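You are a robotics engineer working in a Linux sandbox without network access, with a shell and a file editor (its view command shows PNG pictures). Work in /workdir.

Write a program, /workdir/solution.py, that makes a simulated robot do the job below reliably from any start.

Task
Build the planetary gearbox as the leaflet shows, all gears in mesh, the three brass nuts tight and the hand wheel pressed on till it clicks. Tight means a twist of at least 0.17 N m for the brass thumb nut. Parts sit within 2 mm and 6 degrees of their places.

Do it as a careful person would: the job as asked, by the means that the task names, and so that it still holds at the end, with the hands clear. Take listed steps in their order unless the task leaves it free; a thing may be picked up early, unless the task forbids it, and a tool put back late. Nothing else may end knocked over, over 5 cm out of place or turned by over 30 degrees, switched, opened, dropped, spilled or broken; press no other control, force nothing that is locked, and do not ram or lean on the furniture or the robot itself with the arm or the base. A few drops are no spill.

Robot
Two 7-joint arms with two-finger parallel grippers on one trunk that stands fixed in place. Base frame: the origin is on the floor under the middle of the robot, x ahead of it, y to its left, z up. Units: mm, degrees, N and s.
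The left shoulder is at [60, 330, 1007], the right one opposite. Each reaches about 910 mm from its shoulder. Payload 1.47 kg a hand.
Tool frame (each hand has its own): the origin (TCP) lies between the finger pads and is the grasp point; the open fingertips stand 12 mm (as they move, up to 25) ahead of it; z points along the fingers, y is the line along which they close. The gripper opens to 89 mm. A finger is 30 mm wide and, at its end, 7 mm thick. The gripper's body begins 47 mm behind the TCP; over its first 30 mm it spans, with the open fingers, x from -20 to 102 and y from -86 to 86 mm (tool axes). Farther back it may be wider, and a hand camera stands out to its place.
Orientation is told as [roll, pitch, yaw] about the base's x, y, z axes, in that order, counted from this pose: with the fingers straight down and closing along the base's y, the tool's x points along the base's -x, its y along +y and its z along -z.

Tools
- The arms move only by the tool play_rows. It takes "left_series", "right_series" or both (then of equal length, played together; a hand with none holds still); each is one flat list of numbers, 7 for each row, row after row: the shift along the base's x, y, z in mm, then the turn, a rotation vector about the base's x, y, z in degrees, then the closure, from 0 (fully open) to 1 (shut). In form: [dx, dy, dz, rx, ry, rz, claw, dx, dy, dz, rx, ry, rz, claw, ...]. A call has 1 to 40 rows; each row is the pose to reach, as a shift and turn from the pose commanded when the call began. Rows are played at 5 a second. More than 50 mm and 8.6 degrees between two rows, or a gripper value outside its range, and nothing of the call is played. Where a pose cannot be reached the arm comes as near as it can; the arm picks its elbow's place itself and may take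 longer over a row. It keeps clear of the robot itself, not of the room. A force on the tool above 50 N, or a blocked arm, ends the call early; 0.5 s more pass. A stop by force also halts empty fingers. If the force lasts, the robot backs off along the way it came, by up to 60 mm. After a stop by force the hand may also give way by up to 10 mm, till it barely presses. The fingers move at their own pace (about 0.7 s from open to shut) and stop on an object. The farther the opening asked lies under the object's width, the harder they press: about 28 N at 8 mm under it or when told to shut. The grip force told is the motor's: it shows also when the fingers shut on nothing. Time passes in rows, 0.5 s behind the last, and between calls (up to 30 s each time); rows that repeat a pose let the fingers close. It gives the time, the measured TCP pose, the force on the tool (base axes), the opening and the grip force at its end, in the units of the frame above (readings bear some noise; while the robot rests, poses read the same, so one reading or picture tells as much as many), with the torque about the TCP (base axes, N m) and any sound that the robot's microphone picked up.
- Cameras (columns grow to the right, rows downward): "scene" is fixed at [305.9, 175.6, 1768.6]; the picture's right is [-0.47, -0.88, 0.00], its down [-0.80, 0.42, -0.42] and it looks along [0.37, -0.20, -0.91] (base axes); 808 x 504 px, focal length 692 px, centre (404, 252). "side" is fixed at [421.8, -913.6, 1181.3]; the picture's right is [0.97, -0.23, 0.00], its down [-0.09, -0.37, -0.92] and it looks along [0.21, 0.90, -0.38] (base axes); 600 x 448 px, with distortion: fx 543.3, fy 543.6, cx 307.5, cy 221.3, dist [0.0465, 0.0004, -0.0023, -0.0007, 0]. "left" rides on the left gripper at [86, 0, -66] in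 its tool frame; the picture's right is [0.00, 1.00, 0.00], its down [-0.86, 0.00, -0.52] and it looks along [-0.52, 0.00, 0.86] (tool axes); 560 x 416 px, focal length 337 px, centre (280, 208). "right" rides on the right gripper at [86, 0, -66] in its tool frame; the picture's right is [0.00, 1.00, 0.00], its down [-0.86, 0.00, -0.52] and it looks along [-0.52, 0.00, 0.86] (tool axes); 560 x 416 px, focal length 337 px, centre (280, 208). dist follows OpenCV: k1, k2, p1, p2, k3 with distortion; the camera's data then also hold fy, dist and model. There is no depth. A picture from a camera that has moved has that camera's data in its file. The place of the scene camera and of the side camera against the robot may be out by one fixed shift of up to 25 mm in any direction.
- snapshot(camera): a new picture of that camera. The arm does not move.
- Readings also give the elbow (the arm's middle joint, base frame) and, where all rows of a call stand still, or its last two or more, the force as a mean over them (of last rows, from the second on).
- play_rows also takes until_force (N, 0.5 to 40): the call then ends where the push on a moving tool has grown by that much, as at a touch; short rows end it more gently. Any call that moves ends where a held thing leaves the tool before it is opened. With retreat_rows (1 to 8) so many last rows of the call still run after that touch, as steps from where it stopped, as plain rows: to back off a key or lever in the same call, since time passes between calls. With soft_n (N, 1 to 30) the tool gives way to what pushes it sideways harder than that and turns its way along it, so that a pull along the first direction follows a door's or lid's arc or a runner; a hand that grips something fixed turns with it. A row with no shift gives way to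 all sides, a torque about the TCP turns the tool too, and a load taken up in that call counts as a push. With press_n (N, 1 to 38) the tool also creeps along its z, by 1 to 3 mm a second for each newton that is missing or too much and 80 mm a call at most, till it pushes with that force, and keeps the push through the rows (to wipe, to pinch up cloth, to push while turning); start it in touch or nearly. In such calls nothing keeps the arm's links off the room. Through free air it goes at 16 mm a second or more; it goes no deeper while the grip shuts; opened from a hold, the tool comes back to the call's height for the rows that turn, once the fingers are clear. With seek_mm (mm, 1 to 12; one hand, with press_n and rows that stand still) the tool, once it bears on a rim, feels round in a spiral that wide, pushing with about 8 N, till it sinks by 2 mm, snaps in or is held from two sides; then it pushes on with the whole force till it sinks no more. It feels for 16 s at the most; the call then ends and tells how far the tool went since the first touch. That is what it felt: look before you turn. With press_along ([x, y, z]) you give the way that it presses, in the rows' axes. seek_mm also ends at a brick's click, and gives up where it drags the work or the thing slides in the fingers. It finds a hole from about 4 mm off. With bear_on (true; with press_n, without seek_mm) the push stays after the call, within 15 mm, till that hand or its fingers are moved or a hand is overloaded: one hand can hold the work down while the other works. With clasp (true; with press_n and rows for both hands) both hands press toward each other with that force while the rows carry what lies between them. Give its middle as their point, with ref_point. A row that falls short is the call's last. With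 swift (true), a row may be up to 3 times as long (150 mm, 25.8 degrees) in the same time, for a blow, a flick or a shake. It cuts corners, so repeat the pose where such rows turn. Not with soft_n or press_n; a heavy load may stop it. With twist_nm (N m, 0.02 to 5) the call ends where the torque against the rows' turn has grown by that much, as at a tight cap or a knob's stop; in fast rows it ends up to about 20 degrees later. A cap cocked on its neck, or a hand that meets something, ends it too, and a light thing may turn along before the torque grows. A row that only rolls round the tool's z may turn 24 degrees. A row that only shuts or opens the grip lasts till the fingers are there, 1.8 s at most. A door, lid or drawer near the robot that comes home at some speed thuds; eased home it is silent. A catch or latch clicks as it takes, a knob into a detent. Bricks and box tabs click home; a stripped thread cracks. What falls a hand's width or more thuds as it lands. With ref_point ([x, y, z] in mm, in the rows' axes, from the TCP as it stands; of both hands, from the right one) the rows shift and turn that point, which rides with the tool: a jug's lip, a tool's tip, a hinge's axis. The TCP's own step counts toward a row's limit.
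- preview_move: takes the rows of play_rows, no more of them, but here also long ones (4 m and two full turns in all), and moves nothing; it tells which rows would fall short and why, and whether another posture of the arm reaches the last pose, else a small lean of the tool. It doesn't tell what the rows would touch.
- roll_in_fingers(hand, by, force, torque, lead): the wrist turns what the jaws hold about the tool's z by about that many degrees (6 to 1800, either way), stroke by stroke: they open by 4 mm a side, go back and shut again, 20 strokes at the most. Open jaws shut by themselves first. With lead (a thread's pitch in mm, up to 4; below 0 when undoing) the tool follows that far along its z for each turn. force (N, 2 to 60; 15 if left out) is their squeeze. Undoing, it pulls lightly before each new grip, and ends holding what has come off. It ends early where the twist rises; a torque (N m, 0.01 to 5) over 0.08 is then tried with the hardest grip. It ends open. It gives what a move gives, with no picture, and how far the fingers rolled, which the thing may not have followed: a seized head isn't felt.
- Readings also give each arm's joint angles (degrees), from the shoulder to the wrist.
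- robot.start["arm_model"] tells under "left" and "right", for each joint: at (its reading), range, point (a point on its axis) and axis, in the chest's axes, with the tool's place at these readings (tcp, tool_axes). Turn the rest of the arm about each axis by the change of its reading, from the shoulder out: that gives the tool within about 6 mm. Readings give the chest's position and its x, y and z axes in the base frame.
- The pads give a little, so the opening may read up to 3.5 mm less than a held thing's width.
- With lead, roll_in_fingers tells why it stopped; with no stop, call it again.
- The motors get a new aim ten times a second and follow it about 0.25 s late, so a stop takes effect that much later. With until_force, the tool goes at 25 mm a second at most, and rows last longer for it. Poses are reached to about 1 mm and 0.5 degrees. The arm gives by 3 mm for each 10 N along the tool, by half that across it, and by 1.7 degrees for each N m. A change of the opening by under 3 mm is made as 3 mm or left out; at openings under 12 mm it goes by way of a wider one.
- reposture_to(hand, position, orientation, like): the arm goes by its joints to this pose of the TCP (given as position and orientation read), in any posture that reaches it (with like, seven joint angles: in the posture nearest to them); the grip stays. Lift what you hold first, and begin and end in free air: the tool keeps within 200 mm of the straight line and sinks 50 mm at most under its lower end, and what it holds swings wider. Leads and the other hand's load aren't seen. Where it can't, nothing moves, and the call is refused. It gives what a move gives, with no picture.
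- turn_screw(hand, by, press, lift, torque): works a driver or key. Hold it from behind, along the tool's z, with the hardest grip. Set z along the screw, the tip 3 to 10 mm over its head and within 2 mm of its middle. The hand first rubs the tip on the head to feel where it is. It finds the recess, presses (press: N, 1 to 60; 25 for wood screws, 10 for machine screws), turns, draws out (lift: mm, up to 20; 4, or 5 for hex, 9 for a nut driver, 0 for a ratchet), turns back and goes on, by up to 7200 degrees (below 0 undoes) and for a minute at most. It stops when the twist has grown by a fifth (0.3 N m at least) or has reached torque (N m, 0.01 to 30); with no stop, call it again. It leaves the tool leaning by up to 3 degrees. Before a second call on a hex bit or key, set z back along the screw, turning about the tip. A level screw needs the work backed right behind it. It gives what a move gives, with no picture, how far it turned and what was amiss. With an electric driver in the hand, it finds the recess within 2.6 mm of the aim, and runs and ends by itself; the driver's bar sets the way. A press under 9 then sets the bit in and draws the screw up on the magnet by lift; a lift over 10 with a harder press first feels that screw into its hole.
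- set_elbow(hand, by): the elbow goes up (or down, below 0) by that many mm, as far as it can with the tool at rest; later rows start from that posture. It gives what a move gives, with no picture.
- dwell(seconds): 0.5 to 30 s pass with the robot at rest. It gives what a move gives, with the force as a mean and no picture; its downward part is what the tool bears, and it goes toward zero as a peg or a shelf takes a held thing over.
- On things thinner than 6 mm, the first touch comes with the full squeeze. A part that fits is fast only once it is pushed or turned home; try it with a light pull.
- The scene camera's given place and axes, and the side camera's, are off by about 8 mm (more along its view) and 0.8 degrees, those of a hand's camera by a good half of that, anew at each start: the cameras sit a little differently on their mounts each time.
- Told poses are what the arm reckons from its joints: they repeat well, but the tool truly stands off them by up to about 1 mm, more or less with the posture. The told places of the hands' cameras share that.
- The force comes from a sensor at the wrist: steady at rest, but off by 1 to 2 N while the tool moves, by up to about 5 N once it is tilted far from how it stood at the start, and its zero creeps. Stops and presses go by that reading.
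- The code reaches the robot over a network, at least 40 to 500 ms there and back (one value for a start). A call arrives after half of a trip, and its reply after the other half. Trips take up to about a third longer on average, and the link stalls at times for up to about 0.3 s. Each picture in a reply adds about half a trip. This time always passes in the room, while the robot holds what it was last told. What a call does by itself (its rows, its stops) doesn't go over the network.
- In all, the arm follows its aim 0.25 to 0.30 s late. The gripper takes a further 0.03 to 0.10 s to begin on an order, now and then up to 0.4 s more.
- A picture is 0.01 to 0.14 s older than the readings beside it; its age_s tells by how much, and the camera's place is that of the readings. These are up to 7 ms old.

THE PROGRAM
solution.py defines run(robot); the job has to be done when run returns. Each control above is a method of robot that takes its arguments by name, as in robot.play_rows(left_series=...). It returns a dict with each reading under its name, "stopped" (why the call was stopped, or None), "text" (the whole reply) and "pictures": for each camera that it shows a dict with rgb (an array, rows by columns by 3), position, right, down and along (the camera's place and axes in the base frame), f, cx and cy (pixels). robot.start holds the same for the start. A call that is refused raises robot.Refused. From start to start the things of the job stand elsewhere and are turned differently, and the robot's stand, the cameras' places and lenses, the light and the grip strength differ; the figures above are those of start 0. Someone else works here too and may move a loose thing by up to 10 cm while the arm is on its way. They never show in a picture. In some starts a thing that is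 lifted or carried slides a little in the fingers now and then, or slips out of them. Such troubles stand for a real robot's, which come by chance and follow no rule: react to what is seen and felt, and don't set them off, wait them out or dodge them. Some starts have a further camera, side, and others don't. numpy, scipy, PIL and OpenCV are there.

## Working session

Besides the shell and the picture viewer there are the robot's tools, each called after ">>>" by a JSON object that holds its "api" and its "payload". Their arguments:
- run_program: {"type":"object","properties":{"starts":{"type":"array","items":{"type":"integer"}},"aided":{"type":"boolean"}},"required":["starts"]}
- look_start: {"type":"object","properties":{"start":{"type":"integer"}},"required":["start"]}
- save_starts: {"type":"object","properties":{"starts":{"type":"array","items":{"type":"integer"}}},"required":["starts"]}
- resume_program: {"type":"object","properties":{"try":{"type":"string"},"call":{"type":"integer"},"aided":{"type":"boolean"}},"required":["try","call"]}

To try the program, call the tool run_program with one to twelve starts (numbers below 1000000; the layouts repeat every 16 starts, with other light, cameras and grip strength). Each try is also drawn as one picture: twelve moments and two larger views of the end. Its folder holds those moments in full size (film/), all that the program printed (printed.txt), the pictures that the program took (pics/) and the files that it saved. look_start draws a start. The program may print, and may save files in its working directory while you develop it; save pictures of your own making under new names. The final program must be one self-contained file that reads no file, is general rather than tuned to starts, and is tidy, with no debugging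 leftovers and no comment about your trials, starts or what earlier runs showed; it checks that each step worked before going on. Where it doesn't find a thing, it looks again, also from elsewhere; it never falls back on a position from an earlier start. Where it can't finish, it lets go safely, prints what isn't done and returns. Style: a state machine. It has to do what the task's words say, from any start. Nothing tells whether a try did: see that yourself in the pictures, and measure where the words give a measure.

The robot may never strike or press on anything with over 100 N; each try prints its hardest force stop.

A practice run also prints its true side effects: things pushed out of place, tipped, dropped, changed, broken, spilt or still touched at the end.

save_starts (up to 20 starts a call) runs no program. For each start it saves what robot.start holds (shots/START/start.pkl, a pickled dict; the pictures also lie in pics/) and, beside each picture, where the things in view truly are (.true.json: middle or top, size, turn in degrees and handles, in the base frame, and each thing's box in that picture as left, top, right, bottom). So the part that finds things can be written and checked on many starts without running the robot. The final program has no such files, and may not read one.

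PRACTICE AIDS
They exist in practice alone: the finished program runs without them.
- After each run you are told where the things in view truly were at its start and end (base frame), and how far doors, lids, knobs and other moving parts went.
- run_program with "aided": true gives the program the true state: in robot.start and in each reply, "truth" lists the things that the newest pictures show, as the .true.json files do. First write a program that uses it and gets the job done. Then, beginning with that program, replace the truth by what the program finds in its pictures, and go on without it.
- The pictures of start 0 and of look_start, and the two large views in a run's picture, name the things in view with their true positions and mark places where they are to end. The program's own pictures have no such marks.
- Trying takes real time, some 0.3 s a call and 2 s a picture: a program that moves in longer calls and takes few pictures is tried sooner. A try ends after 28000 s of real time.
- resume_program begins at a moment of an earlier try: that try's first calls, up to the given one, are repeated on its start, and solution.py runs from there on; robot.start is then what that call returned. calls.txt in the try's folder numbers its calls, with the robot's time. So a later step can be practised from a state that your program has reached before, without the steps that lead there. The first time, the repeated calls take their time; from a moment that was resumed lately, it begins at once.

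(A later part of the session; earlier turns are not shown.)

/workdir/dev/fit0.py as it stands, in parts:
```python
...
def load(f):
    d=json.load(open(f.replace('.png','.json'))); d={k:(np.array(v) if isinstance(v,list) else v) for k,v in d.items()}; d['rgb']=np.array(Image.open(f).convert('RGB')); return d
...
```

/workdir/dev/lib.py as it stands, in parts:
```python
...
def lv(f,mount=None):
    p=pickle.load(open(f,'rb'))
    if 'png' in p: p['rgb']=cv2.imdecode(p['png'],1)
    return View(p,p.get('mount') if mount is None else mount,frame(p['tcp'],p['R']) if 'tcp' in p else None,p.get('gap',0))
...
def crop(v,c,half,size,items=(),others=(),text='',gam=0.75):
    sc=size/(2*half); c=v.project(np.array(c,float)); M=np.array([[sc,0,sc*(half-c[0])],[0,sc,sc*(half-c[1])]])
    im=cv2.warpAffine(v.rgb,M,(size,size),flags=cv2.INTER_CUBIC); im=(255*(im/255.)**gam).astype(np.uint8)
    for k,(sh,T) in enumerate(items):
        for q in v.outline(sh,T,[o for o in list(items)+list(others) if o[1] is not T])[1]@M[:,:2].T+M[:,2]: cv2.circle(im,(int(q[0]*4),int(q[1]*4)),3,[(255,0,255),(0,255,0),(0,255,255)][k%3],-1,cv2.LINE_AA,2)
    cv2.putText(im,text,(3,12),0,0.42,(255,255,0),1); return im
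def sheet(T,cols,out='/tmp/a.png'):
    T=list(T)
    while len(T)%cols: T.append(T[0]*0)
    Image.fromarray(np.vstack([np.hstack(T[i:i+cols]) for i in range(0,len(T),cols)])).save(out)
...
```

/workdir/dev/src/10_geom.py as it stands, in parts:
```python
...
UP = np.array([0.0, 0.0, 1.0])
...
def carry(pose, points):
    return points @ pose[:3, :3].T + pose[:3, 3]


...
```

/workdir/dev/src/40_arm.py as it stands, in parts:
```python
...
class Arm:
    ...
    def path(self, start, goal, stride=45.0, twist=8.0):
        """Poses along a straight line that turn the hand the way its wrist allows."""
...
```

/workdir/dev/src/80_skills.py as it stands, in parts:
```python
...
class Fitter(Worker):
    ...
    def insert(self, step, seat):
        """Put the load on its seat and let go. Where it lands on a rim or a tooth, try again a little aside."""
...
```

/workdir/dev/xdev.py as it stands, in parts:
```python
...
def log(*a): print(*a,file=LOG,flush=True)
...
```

>>> {"api": "run_program", "payload": {"starts": [0,3,12,10,13]}}

```text
start 0: the program ran to its end; ended at 1350 s after 439 calls; force stops 1, the hardest at 50 N; side effects: none; picture: runs/019_start0/film.png
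truly, at the start (base frame, mm): gearbox base middle [715.0, -70.0, 796.0], turned -90.0 degrees; large bearing middle [638.0, -250.0, 758.0], turned -5.0 degrees; output carrier middle [812.0, -235.0, 771.0], turned -98.0 degrees; middle carrier middle [775.0, -430.0, 754.0], turned -84.0 degrees; planet gear middle [553.0, 82.0, 759.0], turned -173.0 degrees; planet gear middle [663.0, 179.0, 759.0], turned 100.0 degrees; planet gear middle [530.0, 135.0, 745.0], turned 161.0 degrees; planet gear middle [623.0, 272.0, 745.0], turned -153.0 degrees; planet gear middle [581.0, 228.0, 759.0], turned 10.0 degrees; planet gear middle [604.0, 80.0, 759.0], turned -5.0 degrees; ring gear middle [762.0, 293.0, 756.0], turned -24.0 degrees; ring gear middle [750.0, 130.0, 763.0], turned -1.0 degrees; input sun gear middle [602.0, -23.0, 778.0], turned 128.0 degrees; gearbox cover middle [785.0, -328.0, 761.0], turned -90.0 degrees; small bearing middle [748.0, -192.0, 757.0], turned -41.0 degrees; shaft spacer middle [658.0, -204.0, 759.0], turned -68.0 degrees
truly, at the end (base frame, mm): gearbox base middle [617.0, -23.0, 796.0], turned -90.0 degrees; large bearing middle [617.0, -23.0, 787.0], turned -19.0 degrees; output carrier middle [616.0, -23.0, 790.0], turned -1.0 degrees; middle carrier middle [615.0, -22.0, 811.0], turned -8.0 degrees; planet gear middle [638.0, -23.0, 802.0], turned 135.0 degrees; planet gear middle [608.0, -1.0, 820.0], turned 42.0 degrees; planet gear middle [606.0, -4.0, 802.0], turned 109.0 degrees; planet gear middle [602.0, -39.0, 820.0], turned 158.0 degrees; planet gear middle [637.0, -25.0, 820.0], turned 7.0 degrees; planet gear middle [605.0, -41.0, 802.0], turned -9.0 degrees; ring gear middle [762.0, 293.0, 756.0], turned -24.0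 degrees; ring gear middle [613.0, -17.0, 799.0], turned 30.0 degrees; input sun gear middle [599.0, -169.0, 778.0], turned 122.0 degrees; gearbox cover middle [785.0, -328.0, 761.0], turned -90.0 degrees; small bearing middle [748.0, -192.0, 757.0], turned -41.0 degrees; shaft spacer middle [658.0, -204.0, 759.0], turned -68.0 degrees
check: the planet is not in its place
Not done: the planet is not fitted; the ring is not fitted; the input sun is not fitted; the cover is not fitted; the small bearing is not fitted; the nut is not fitted; the nut is not fitted; the nut is not fitted; the spacer is not fitted; the hand wheel is not fitted

start 3: the program ran to its end; ended at 2044 s after 706 calls; force stops 0; side effects: none; picture: runs/019_start3/film.png
truly, at the start (base frame, mm): gearbox base middle [715.0, -120.0, 796.0], turned -90.0 degrees; large bearing middle [680.0, -256.0, 758.0], turned -137.0 degrees; output carrier middle [806.0, -285.0, 771.0], turned -134.0 degrees; middle carrier middle [722.0, -487.0, 754.0], turned 69.0 degrees; planet gear middle [755.0, 227.0, 745.0], turned 114.0 degrees; planet gear middle [702.0, 102.0, 759.0], turned -59.0 degrees; planet gear middle [811.0, -187.0, 759.0], turned 142.0 degrees; planet gear middle [615.0, 230.0, 745.0], turned 68.0 degrees; planet gear middle [549.0, 243.0, 745.0], turned -55.0 degrees; planet gear middle [604.0, 30.0, 759.0], turned -5.0 degrees; ring gear middle [783.0, 142.0, 763.0], turned -90.0 degrees; ring gear middle [783.0, 17.0, 763.0], turned -90.0 degrees; input sun gear middle [617.0, -273.0, 778.0], turned -147.0 degrees; gearbox cover middle [785.0, -378.0, 761.0], turned -90.0 degrees; small bearing middle [532.0, -267.0, 743.0], turned 144.0 degrees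; shaft spacer middle [531.0, -308.0, 745.0], turned 31.0 degrees
truly, at the end (base frame, mm): gearbox base middle [623.0, -68.0, 796.0], turned -90.0 degrees; large bearing middle [624.0, -67.0, 787.0], turned -146.0 degrees; output carrier middle [624.0, -67.0, 790.0], turned 0.0 degrees; middle carrier middle [623.0, -67.0, 811.0], turned 121.0 degrees; planet gear middle [645.0, -67.0, 820.0], turned 165.0 degrees; planet gear middle [613.0, -49.0, 802.0], turned -105.0 degrees; planet gear middle [645.0, -67.0, 802.0], turned 137.0 degrees; planet gear middle [612.0, -49.0, 820.0], turned 43.0 degrees; planet gear middle [613.0, -86.0, 820.0], turned -133.0 degrees; planet gear middle [613.0, -86.0, 802.0], turned -14.0 degrees; ring gear middle [630.0, -68.0, 818.0], turned -90.0 degrees; ring gear middle [630.0, -68.0, 799.0], turned -89.0 degrees; input sun gear middle [623.0, -68.0, 839.0], turned -119.0 degrees; gearbox cover middle [630.0, -68.0, 834.0], turned -90.0 degrees; small bearing middle [622.0, -68.0, 839.0], turned -179.0 degrees; shaft spacer middle [623.0, -68.0, 848.0], turned 16.0 degrees
Not done: the hand wheel has not clicked

start 12: the program ran to its end; ended at 3534 s after 1179 calls; force stops 0; side effects: none; picture: runs/019_start12/film.png
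truly, at the start (base frame, mm): gearbox base middle [715.0, -70.0, 796.0], turned -90.0 degrees; large bearing middle [669.0, 123.0, 758.0], turned 180.0 degrees; output carrier middle [788.0, -205.0, 773.0], turned -65.0 degrees; middle carrier middle [695.0, -205.0, 768.0], turned -100.0 degrees; planet gear middle [668.0, 210.0, 759.0], turned -90.0 degrees; planet gear middle [595.0, -91.0, 759.0], turned -139.0 degrees; planet gear middle [543.0, 58.0, 753.0], turned 105.0 degrees; planet gear middle [559.0, 233.0, 759.0], turned 118.0 degrees; planet gear middle [579.0, 298.0, 745.0], turned -162.0 degrees; planet gear middle [604.0, 80.0, 759.0], turned -5.0 degrees; ring gear middle [829.0, 254.0, 759.0], turned -52.0 degrees; ring gear middle [783.0, 67.0, 763.0], turned -90.0 degrees; input sun gear middle [562.0, -287.0, 778.0], turned -148.0 degrees; gearbox cover middle [791.0, -425.0, 755.0], turned -154.0 degrees; small bearing middle [619.0, -135.0, 757.0], turned 73.0 degrees; shaft spacer middle [531.0, 144.0, 745.0], turned -16.0 degrees
truly, at the end (base frame, mm): gearbox base middle [628.0, -30.0, 796.0], turned -90.0 degrees; large bearing middle [628.0, -30.0, 787.0], turned 148.0 degrees; output carrier middle [628.0, -30.0, 790.0], turned 0.0 degrees; middle carrier middle [628.0, -30.0, 811.0], turned -120.0 degrees; planet gear middle [617.0, -12.0, 820.0], turned -104.0 degrees; planet gear middle [618.0, -49.0, 802.0], turned -163.0 degrees; planet gear middle [650.0, -30.0, 802.0], turned 105.0 degrees; planet gear middle [618.0, -48.0, 820.0], turned 46.0 degrees; planet gear middle [650.0, -30.0, 820.0], turned -169.0 degrees; planet gear middle [617.0, -12.0, 802.0], turned -14.0 degrees; ring gear middle [634.0, -31.0, 818.0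], turned -90.0 degrees; ring gear middle [635.0, -30.0, 799.0], turned -90.0 degrees; input sun gear middle [628.0, -30.0, 839.0], turned -120.0 degrees; gearbox cover middle [635.0, -30.0, 834.0], turned -90.0 degrees; small bearing middle [628.0, -30.0, 839.0], turned -150.0 degrees; shaft spacer middle [663.0, 104.0, 759.0], turned -43.0 degrees
mesh_planets: the gearbox does not show as it should
move_part: the left arm did not get through
fit_part: the right arm did not get through
fit_part: the gearbox does not show as it should
tighten_nut: the gearbox does not show as it should
fit_part: the gearbox does not show as it should
fit_part: the spacer does not go in
fit_part: the spacer does not go in
fit_part: the gearbox does not show as it should
fit_part: the gearbox does not show as it should
fit_part: the spacer does not go in
fit_part: the spacer does not go in
fit_part: the spacer does not go in
Not done: the spacer is not fitted; the hand wheel is not fitted

start 10: the program ran to its end; ended at 961 s after 242 calls; force stops 0; side effects: none; picture: runs/019_start10/film.png
truly, at the start (base frame, mm): gearbox base middle [715.0, 30.0, 796.0], turned -90.0 degrees; large bearing middle [529.0, 120.0, 744.0], turned -115.0 degrees; output carrier middle [812.0, -80.0, 771.0], turned -93.0 degrees; middle carrier middle [718.0, -121.0, 768.0], turned 73.0 degrees; planet gear middle [551.0, 229.0, 759.0], turned -150.0 degrees; planet gear middle [668.0, 248.0, 759.0], turned -73.0 degrees; planet gear middle [668.0, 186.0, 759.0], turned -56.0 degrees; planet gear middle [593.0, 383.0, 745.0], turned 166.0 degrees; planet gear middle [619.0, 329.0, 759.0], turned -58.0 degrees; planet gear middle [604.0, 180.0, 759.0], turned -5.0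 degrees; ring gear middle [749.0, 345.0, 763.0], turned -38.0 degrees; ring gear middle [783.0, 167.0, 763.0], turned -90.0 degrees; input sun gear middle [625.0, 91.0, 778.0], turned -128.0 degrees; gearbox cover middle [771.0, -229.0, 761.0], turned -99.0 degrees; small bearing middle [539.0, -21.0, 743.0], turned 96.0 degrees; shaft spacer middle [646.0, -242.0, 759.0], turned -93.0 degrees
truly, at the end (base frame, mm): gearbox base middle [666.0, 24.0, 796.0], turned -91.0 degrees; large bearing middle [529.0, 120.0, 744.0], turned -115.0 degrees; output carrier middle [812.0, -80.0, 771.0], turned -94.0 degrees; middle carrier middle [707.0, -369.0, 754.0], turned 47.0 degrees; planet gear middle [552.0, 228.0, 759.0], turned -150.0 degrees; planet gear middle [668.0, 248.0, 759.0], turned -73.0 degrees; planet gear middle [668.0, 186.0, 759.0], turned -56.0 degrees; planet gear middle [593.0, 383.0, 745.0], turned 166.0 degrees; planet gear middle [619.0, 329.0, 759.0], turned -58.0 degrees; planet gear middle [604.0, 180.0, 759.0], turned -5.0 degrees; ring gear middle [749.0, 345.0, 763.0], turned -38.0 degrees; ring gear middle [783.0, 167.0, 763.0], turned -90.0 degrees; input sun gear middle [622.0, 115.0, 778.0], turned -125.0 degrees; gearbox cover middle [771.0, -230.0, 761.0], turned -99.0 degrees; small bearing middle [683.0, -262.0, 757.0], turned 104.0 degrees; shaft spacer middle [646.0, -242.0, 759.0], turned -93.0 degrees
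move_part: the left arm did not get through
shift_base: the left arm did not get through
shift_base: the base is no longer where it was
shift_base: there is no way to take the base
shift_base: there is no way to take the base
shift_base: the base is no longer where it was
shift_base: the base is no longer where it was
shift_base: there is no way to take the base
shift_base: the base is no longer where it was
Not done: the ring is not fitted; the ring is not fitted; the cover is not fitted; the nut is not fitted; the nut is not fitted; the nut is not fitted

start 13: the program ran to its end; ended at 1308 s after 536 calls; force stops 0; side effects: none; picture: runs/019_start13/film.png
truly, at the start (base frame, mm): gearbox base middle [715.0, 30.0, 796.0], turned -90.0 degrees; large bearing middle [600.0, 115.0, 758.0], turned -90.0 degrees; output carrier middle [788.0, -105.0, 773.0], turned -65.0 degrees; middle carrier middle [695.0, -105.0, 768.0], turned -100.0 degrees; planet gear middle [543.0, 169.0, 753.0], turned 64.0 degrees; planet gear middle [538.0, 117.0, 752.0], turned -88.0 degrees; planet gear middle [668.0, 186.0, 759.0], turned -56.0 degrees; planet gear middle [658.0, 243.0, 759.0], turned -154.0 degrees; planet gear middle [638.0, 357.0, 753.0], turned 26.0 degrees; planet gear middle [604.0, 180.0, 759.0], turned -5.0 degrees; ring gear middle [819.0, 370.0, 760.0], turned -122.0 degrees; ring gear middle [789.0, 205.0, 763.0], turned -111.0 degrees; input sun gear middle [578.0, -283.0, 778.0], turned 103.0 degrees; gearbox cover middle [752.0, -268.0, 761.0], turned 90.0 degrees; small bearing middle [536.0, 11.0, 743.0], turned -115.0 degrees; shaft spacer middle [618.0, -9.0, 759.0], turned 176.0 degrees
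truly, at the end (base frame, mm): gearbox base middle [634.0, 84.0, 796.0], turned -91.0 degrees; large bearing middle [598.0, 266.0, 758.0], turned -114.0 degrees; output carrier middle [788.0, -105.0, 773.0], turned -65.0 degrees; middle carrier middle [695.0, -105.0, 768.0], turned -100.0 degrees; planet gear middle [543.0, 169.0, 752.0], turned 61.0 degrees; planet gear middle [538.0, 117.0, 752.0], turned -88.0 degrees; planet gear middle [668.0, 186.0, 759.0], turned -56.0 degrees; planet gear middle [658.0, 243.0, 759.0], turned -154.0 degrees; planet gear middle [638.0, 358.0, 752.0], turned 29.0 degrees; planet gear middle [604.0, 180.0, 759.0], turned -5.0 degrees; ring gear middle [630.0, 78.0, 818.0], turned 149.0 degrees; ring gear middle [640.0, 84.0, 799.0], turned -91.0 degrees; input sun gear middle [578.0, -283.0, 778.0], turned 103.0 degrees; gearbox cover middle [630.0, 78.0, 834.0], turned 149.0 degrees; small bearing middle [536.0, 11.0, 743.0], turned -115.0 degrees; shaft spacer middle [618.0, -9.0, 759.0], turned 176.0 degrees
fetch: the cover is not in the hand
Not done: the nut is not fitted
```

```bash
cd /workdir; cat > dev/lg <<'E'
#!/bin/sh
# lg run from to : compact log between CHECK numbers
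awk -v a="${2:-0}" -v b="${3:-99999}" '/^CHECK/{n=$2} n>=a&&n<=b' /workdir/runs/$1/log.txt | grep -v -E "${X:-^  box|settled|^       |^  held|^  grip}" | sed -e 's/stopped in row [0-9]* ([a-z]* hand): the force on the tool change.*/touch/' -e 's/  */ /g' -e 's/\[ /[/g' -e 's/ \]/]/g' | cut -c1-${W:-170}
E
chmod +x dev/lg; grep -n "CHECK.*fit_part nut" runs/019_start3/log.txt; n=$(grep "CHECK.*fit_part nut" runs/019_start3/log.txt | tail -1 | cut -d' ' -f2); W=520 dev/lg 019_start3 $n
```

```text
341:CHECK 537 t1278 fit_part nut
377:CHECK 583 t1489 fit_part nut
405:CHECK 614 t1682 fit_part nut
CHECK 614 t1682 fit_part nut
 !stop t1722.2 p[668.4 -67.8 868.32] F[0.6 0.5 -0.8] M[-0.02, -0.04, -0.03] g23.0/25.5 touch
 nut z83.7 t1722.2 p[668.4 -67.8 868.32] F[0.6 0.5 -0.8] M[-0.02, -0.04, -0.03] g23.0/25.5 touch
 !short t1728.2 p[668.4 -67.9 867.52] F[-1.4 2.3 3.] M[-0.01, 0.05, -0.03] g23.0/26.0 
 nut z82.9 t1728.2 p[668.4 -67.9 867.52] F[-1.4 2.3 3.] M[-0.01, 0.05, -0.03] g23.0/26.0 
CHECK 628 t1732 check nut
 SEATED nut v201 [0.2 -0. 2.1] h-0.0 t1.1 s0.81
 float v201 [-1.8 0.6]h-30.2
CHECK 632 t1738 tighten_nut spacer
 * t1816.9 p[668.9 -66.9 867.92] F[-0.1 -0.3 1.3] M[0.04, -0.01, -0.03] g36.5/0.0 {'fingers rolled': 1080.0, 'strokes': 7}
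 TEXT clock: 1816.9 | 
 * t1870.7 p[669.1 -67.2 866.42] F[-0.6 -0.1 1.1] M[0.01, -0.09, -0.03] g35.5/0.0 the twist at the wrist rose to the torque asked for {'fingers rolled': 639.0, 'strokes': 6}
 TEXT clock: 1870.7 | 
CHECK 640 t1872 choose spacer
 inspect spacer v204 [531.22 -308.06 739.8] h0.1 t0.0
CHECK 644 t1880 fetch spacer
CHECK 650 t1892 fit_part spacer
 lowered -1.2 lat [-1.4 0.9] mouth [-1.8 0.6] 0.0 F [-3.1 0.3 2.2]
CHECK 662 t1939 check spacer
 SEATED spacer v211 [-0.1 0.5 1.5] h-0.2 t3.0 s0.77
 float v211 [-1.7 0.3]h-36.6
CHECK 666 t1944 choose hand wheel
 inspect hand wheel v213 [639.14 -450.13 742.74] h16.7 t8.6
CHECK 670 t1953 fetch hand wheel
CHECK 676 t1962 fit_part hand wheel
 !stop t1983.7 p[628.5 -65.3 895.62] F[-0.2 -0.1 1.] M[0.01, -0.03, -0.03] g45.4/24.0 touch
 lowered 9.5 lat [-1.4 0.7] mouth [-1.7 0.3] 0.0 F [-0.2 -0.1 1.]
 !stop t1995.6 p[628.8 -65.9 888.52] F[-0.5 0. 1.8] M[-0.03, -0.01, -0.03] g45.4/23.5 touch
 lowered 2.4 lat [-1.1 0.1] mouth [-0.8 0.5] 0.0 F [-0.5 0. 1.8]
CHECK 689 t1998 check hand wheel
 SEATED hand wheel v220 [-0.4 -0.3 5.3] h0.5 t0.5 s0.67
 float v220 [-1.7 0.3]h-36.6
CHECK 693 t2002 press
 !stop t2026.9 p[623.2 -68.1 900.02] F[-0.3 0.2 1.5] M[-0.02, -0.07, -0.03] g0.0/22.0 touch
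 !short t2029.1 p[623.2 -67.8 899.72] F[-1.6 -0.5 15.8] M[-0.11, 0.06, -0.02] g0.0/22.7 
 !short t2031.3 p[623.6 -67.5 899.12] F[-4.1 -1.4 28.2] M[-0.13, 0.17, -0.02] g0.0/22.5 
 !short t2033.5 p[623.4 -67.6 898.32] F[-8.2 -3.6 40.3] M[-0.23, 0.35, -0.02] g0.0/22.1 {'heard': 'snap'}
 !short t2035.7 p[618.3 -69.8 927.62] F[-0.4 0. 0.9] M[-0.01, -0.06, -0.03] g0.0/23.0 
CHECK 702 t2036 choose
CHECK 702 t2036 finish
```

```bash
cd /workdir; W=200 dev/lg 019_start3 537 590 | grep -v CHECK; ls runs/019_start3/film | tail -4; cat > /tmp/t.py <<'E'
import sys; sys.path.insert(0,'/workdir/dev')
from lib import *
d='/workdir/runs/019_start3/'; S=pickle.load(open(d+'c0702.pkl','rb')); P=S['base']
T=[crop(lv(d+f'v{n}.pkl'),carry(P,UP*85),130,400,text=str(n)) for n in (200,202,210,219,220,221)]
sheet(T,3)
E
python3 /tmp/t.py
```

```text
 !stop t1290.8 p[600.4 -108.4 867.92] F[0. -0.5 0.7] M[0.02, 0.01, -0.04] g23.7/25.0 touch
 nut z83.7 t1290.8 p[600.4 -108.4 867.92] F[0. -0.5 0.7] M[0.02, 0.01, -0.04] g23.7/25.0 touch
 !short t1297.2 p[599.7 -107.1 867.12] F[-2. 0.6 2.4] M[-0.02, 0.0, -0.02] g23.7/24.9 
 nut z82.9 t1297.2 p[599.7 -107.1 867.12] F[-2. 0.6 2.4] M[-0.02, 0.0, -0.02] g23.7/24.9 
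 SEATED nut v178 [0.1 -0.1 1.2] h0.0 t1.4 s0.81
 float v178 [-2.2 1.2]h-10.2
 * t1380.5 p[598.9 -108.1 866.22] F[-0.1 0. 0.5] M[0.01, 0.0, -0.02] g35.5/0.0 {'fingers rolled': 1080.0, 'strokes': 7}
 TEXT clock: 1380.5 | 
 * t1446.0 p[599.5 -108.3 865.02] F[-0.2 -0.3 1.1] M[0.04, -0.01, -0.02] g35.5/0.1 the twist at the wrist rose to the torque asked for {'fingers rolled': 619.0, 'strokes': 7}
 TEXT clock: 1446.0 | 
 inspect nut v181 [807. -89.15 753.8] h0.0 t0.0
 !stop t1471.7 p[722.6 -182.8 786.82] F[0.4 0.2 0.6] M[-0.02, 0.09, -0.04] g23.0/23.6 touch
 inspect nut v185 [720.15 -183.62 753.8] h-3.3 t0.0
 !stop t1510.6 p[599.5 -28.9 868.22] F[0.4 -0.2 -0.5] M[0.03, 0.05, -0.03] g23.0/25.6 touch
 nut z84.4 t1510.6 p[599.5 -28.9 868.22] F[0.4 -0.2 -0.5] M[0.03, 0.05, -0.03] g23.0/25.6 touch
 !short t1516.8 p[598.6 -28.1 867.42] F[-2.8 -3.1 4.2] M[0.02, -0.03, -0.01] g23.0/25.8 
 nut z83.6 t1516.8 p[598.6 -28.1 867.42] F[-2.8 -3.1 4.2] M[0.02, -0.03, -0.01] g23.0/25.8 
08_1090s.png
09_1381s.png
10_1663s.png
11_2044s.png
```

View /tmp/a.png

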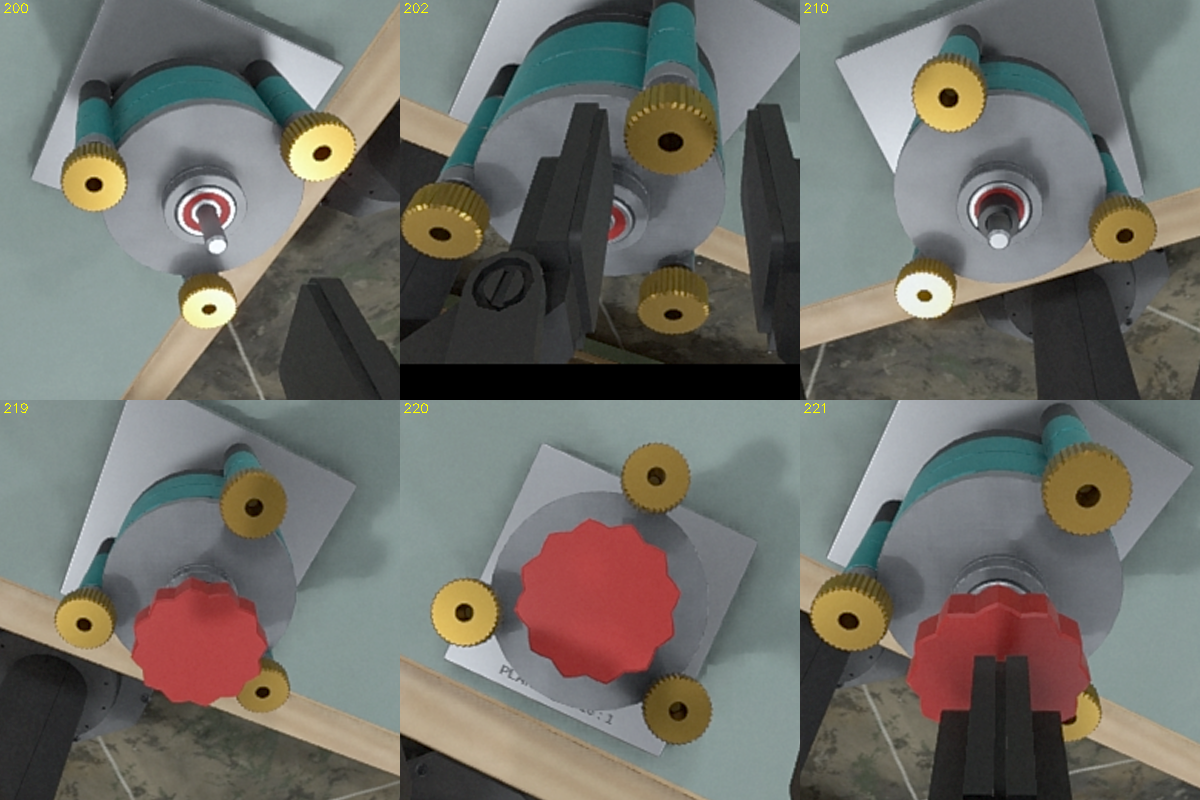

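```bash
cd /workdir; echo S0; X='settled|^       |^  grip|^  held' dev/lg 019_start0 380 | tail -32; echo S10;  X='settled|^  box|^  held' W=230 dev/lg 019_start10 | head -42
```

```text
S0
CHECK 380 t1171 choose planet
CHECK 380 t1171 search planet
CHECK 399 t1226 choose planet
CHECK 399 t1226 search planet
CHECK 417 t1279 choose planet
CHECK 417 t1279 search planet
CHECK 435 t1335 choose planet
CHECK 435 t1335 search planet
CHECK 435 t1335 finish planet
S10
 !stop t41.8 p[585.1 138.9 778.3] F[-0.8 -0.3 0.4] M[0.09, -0.06, 0.0] g0.0/22.3 touch
 [0.4 -1. 13.4]
 !stop t95.9 p[585.1 80.7 778.3] F[-0.3 0.1 0.4] M[-0.05, 0.0, -0.01] g0.0/22.1 touch
 [0.1 0.5 15.]
 things riri777,166 riri746,339 ouca812,-81t5 mica719,-122 hawh595,-106 plpl668,247 nunu768,-319 plpl669,185 plpl552,228 nunu577,-262 plpl604,179 plpl594,382 plpl619,328 nunu634,-325t177 smbe540,-21 coco764,-229 stst789,-106 labe5
CHECK 48 t112 make_room large bearing
 inspect small bearing v20 [539.1 -22.02 739.5] h-1.4 t0.0
CHECK 52 t149 plan_move large bearing
CHECK 52 t149 move_part large bearing
 grip small bearing right g21.7 F[-0.1 0.3 -0.3] [4.64 -0. 27.11] p0.1 r0.0 h0.3
 !stop t165.2 p[593.8 -180. 780.8] F[0. 0.4 0.] M[-0.08, 0.01, 0.0] g21.7/25.4 touch
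 [0. -0.7 3.]
CHECK 62 t168 choose large bearing
CHECK 62 t168 make_room large bearing
 inspect input sun v24 [624.86 89.74 753.5] h22.4 t0.0
CHECK 67 t183 plan_move large bearing
CHECK 67 t183 move_part large bearing
 grip input sun left g7.6 F[0.2 0.4 -0.3] [0.11 0.09 49.3] p0.1 r-0.2 h45.0
 !stop t195.1 p[612. 174.4 831.5] F[0.5 -0.2 -0.4] M[0.03, 0.08, 0.0] g0.0/23.0 stopped in row 6 (left hand): the held thing left the tool; 
 stopped in row 6 (left hand): the held thing left the tool; the commanded pose is now the measured one [12.1 -91.6 16.8]
TROUBLE move_part the left arm did not get through
CHECK 74 t195 recover large bearing
CHECK 80 t204 choose large bearing
CHECK 80 t204 make_room large bearing
CHECK 80 t204 shift_base large bearing
 grip base left g80.8 F[1.6 1.2 1.] [2.41 0. 44.38] p5.0 r-0.0 h60.4
 !stop t222.8 p[633.3 24.3 880.3] F[0.4 -0.7 -0.5] M[0.12, 0.08, -0.01] g70.9/0.0 stopped in row 7 (left hand): the held thing left the tool; 
 stopped in row 7 (left hand): the held thing left the tool; the commanded pose is now the measured one [20.2 3. 70.5]
TROUBLE shift_base the left arm did not get through
CHECK 91 t223 recover ring
CHECK 97 t230 choose ring
CHECK 97 t230 make_room ring
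 inspect middle carrier v36 [718.12 -122.21 753.5] h72.4 t0.0
CHECK 102 t276 plan_move ring
CHECK 102 t276 move_part ring
 grip middle carrier right g57.6 F[-0.2 0.5 0.2] [-0.26 0. 31.9] p-0.1 r-0.0 h50.0
 !stop t296.2 p[706.2 -370.4 771.5] F[0. 0.4 0.] M[-0.07, -0.01, -0.01] g57.6/22.8 touch
 [0.2 -0.1 2.9]
CHECK 112 t299 choose ring
CHECK 112 t299 make_room ring
 inspect hand wheel v40 [595.46 -107.37 755.22] h19.6 t0.3
CHECK 116 t307 plan_move ring
```

```bash
cd /workdir; wc -l dev/src/*.py dev/*.py; ls runs
```

```text
   105 dev/src/10_geom.py
   312 dev/src/20_models.py
   201 dev/src/30_vision.py
   167 dev/src/40_arm.py
   182 dev/src/50_bench.py
   179 dev/src/55_grasp.py
   441 dev/src/60_finding.py
   190 dev/src/70_setup.py
   137 dev/src/75_gearbox.py
   332 dev/src/80_skills.py
   201 dev/src/90_job.py
    32 dev/exp1.py
    32 dev/exp2.py
    13 dev/exp3.py
    12 dev/exp4.py
     7 dev/exp5.py
    29 dev/exp6.py
    18 dev/exp7.py
    84 dev/fit0.py
    49 dev/lib.py
    18 dev/m_base.py
    20 dev/m_base2.py
    16 dev/m_board.py
    53 dev/m_defs.py
    14 dev/m_grip.py
     9 dev/m_p2.py
    80 dev/m_parts.py
    16 dev/mkstate.py
    16 dev/mont.py
    11 dev/pk.py
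    11 dev/pm.py
     1 dev/state0.py
     4 dev/sub.py
     9 dev/t_cal.py
    11 dev/t_find.py
    13 dev/t_one.py
    37 dev/t_plan.py
    21 dev/t_reach.py
    24 dev/x0.py
    52 dev/x1.py
    71 dev/x2.py
    15 dev/xdev.py
    73 dev/xrun.py
  3318 total
002_start0
003_start0
004_start0
005_start0
006_start0
007_start0
008_start16
008_start17
008_start18
008_start19
008_start20
008_start21
008_start22
008_start23
009_start0
010_start0
011_start0
012_start0
013_start0
013_start1
013_start2
013_start3
013_start4
013_start5
013_start6
013_start7
014_start1
014_start10
014_start11
014_start12
014_start13
014_start14
014_start15
014_start2
014_start5
014_start6
014_start8
014_start9
015_start8
016_start0
017_start0
018_start0
019_start0
019_start10
019_start12
019_start13
019_start3
```

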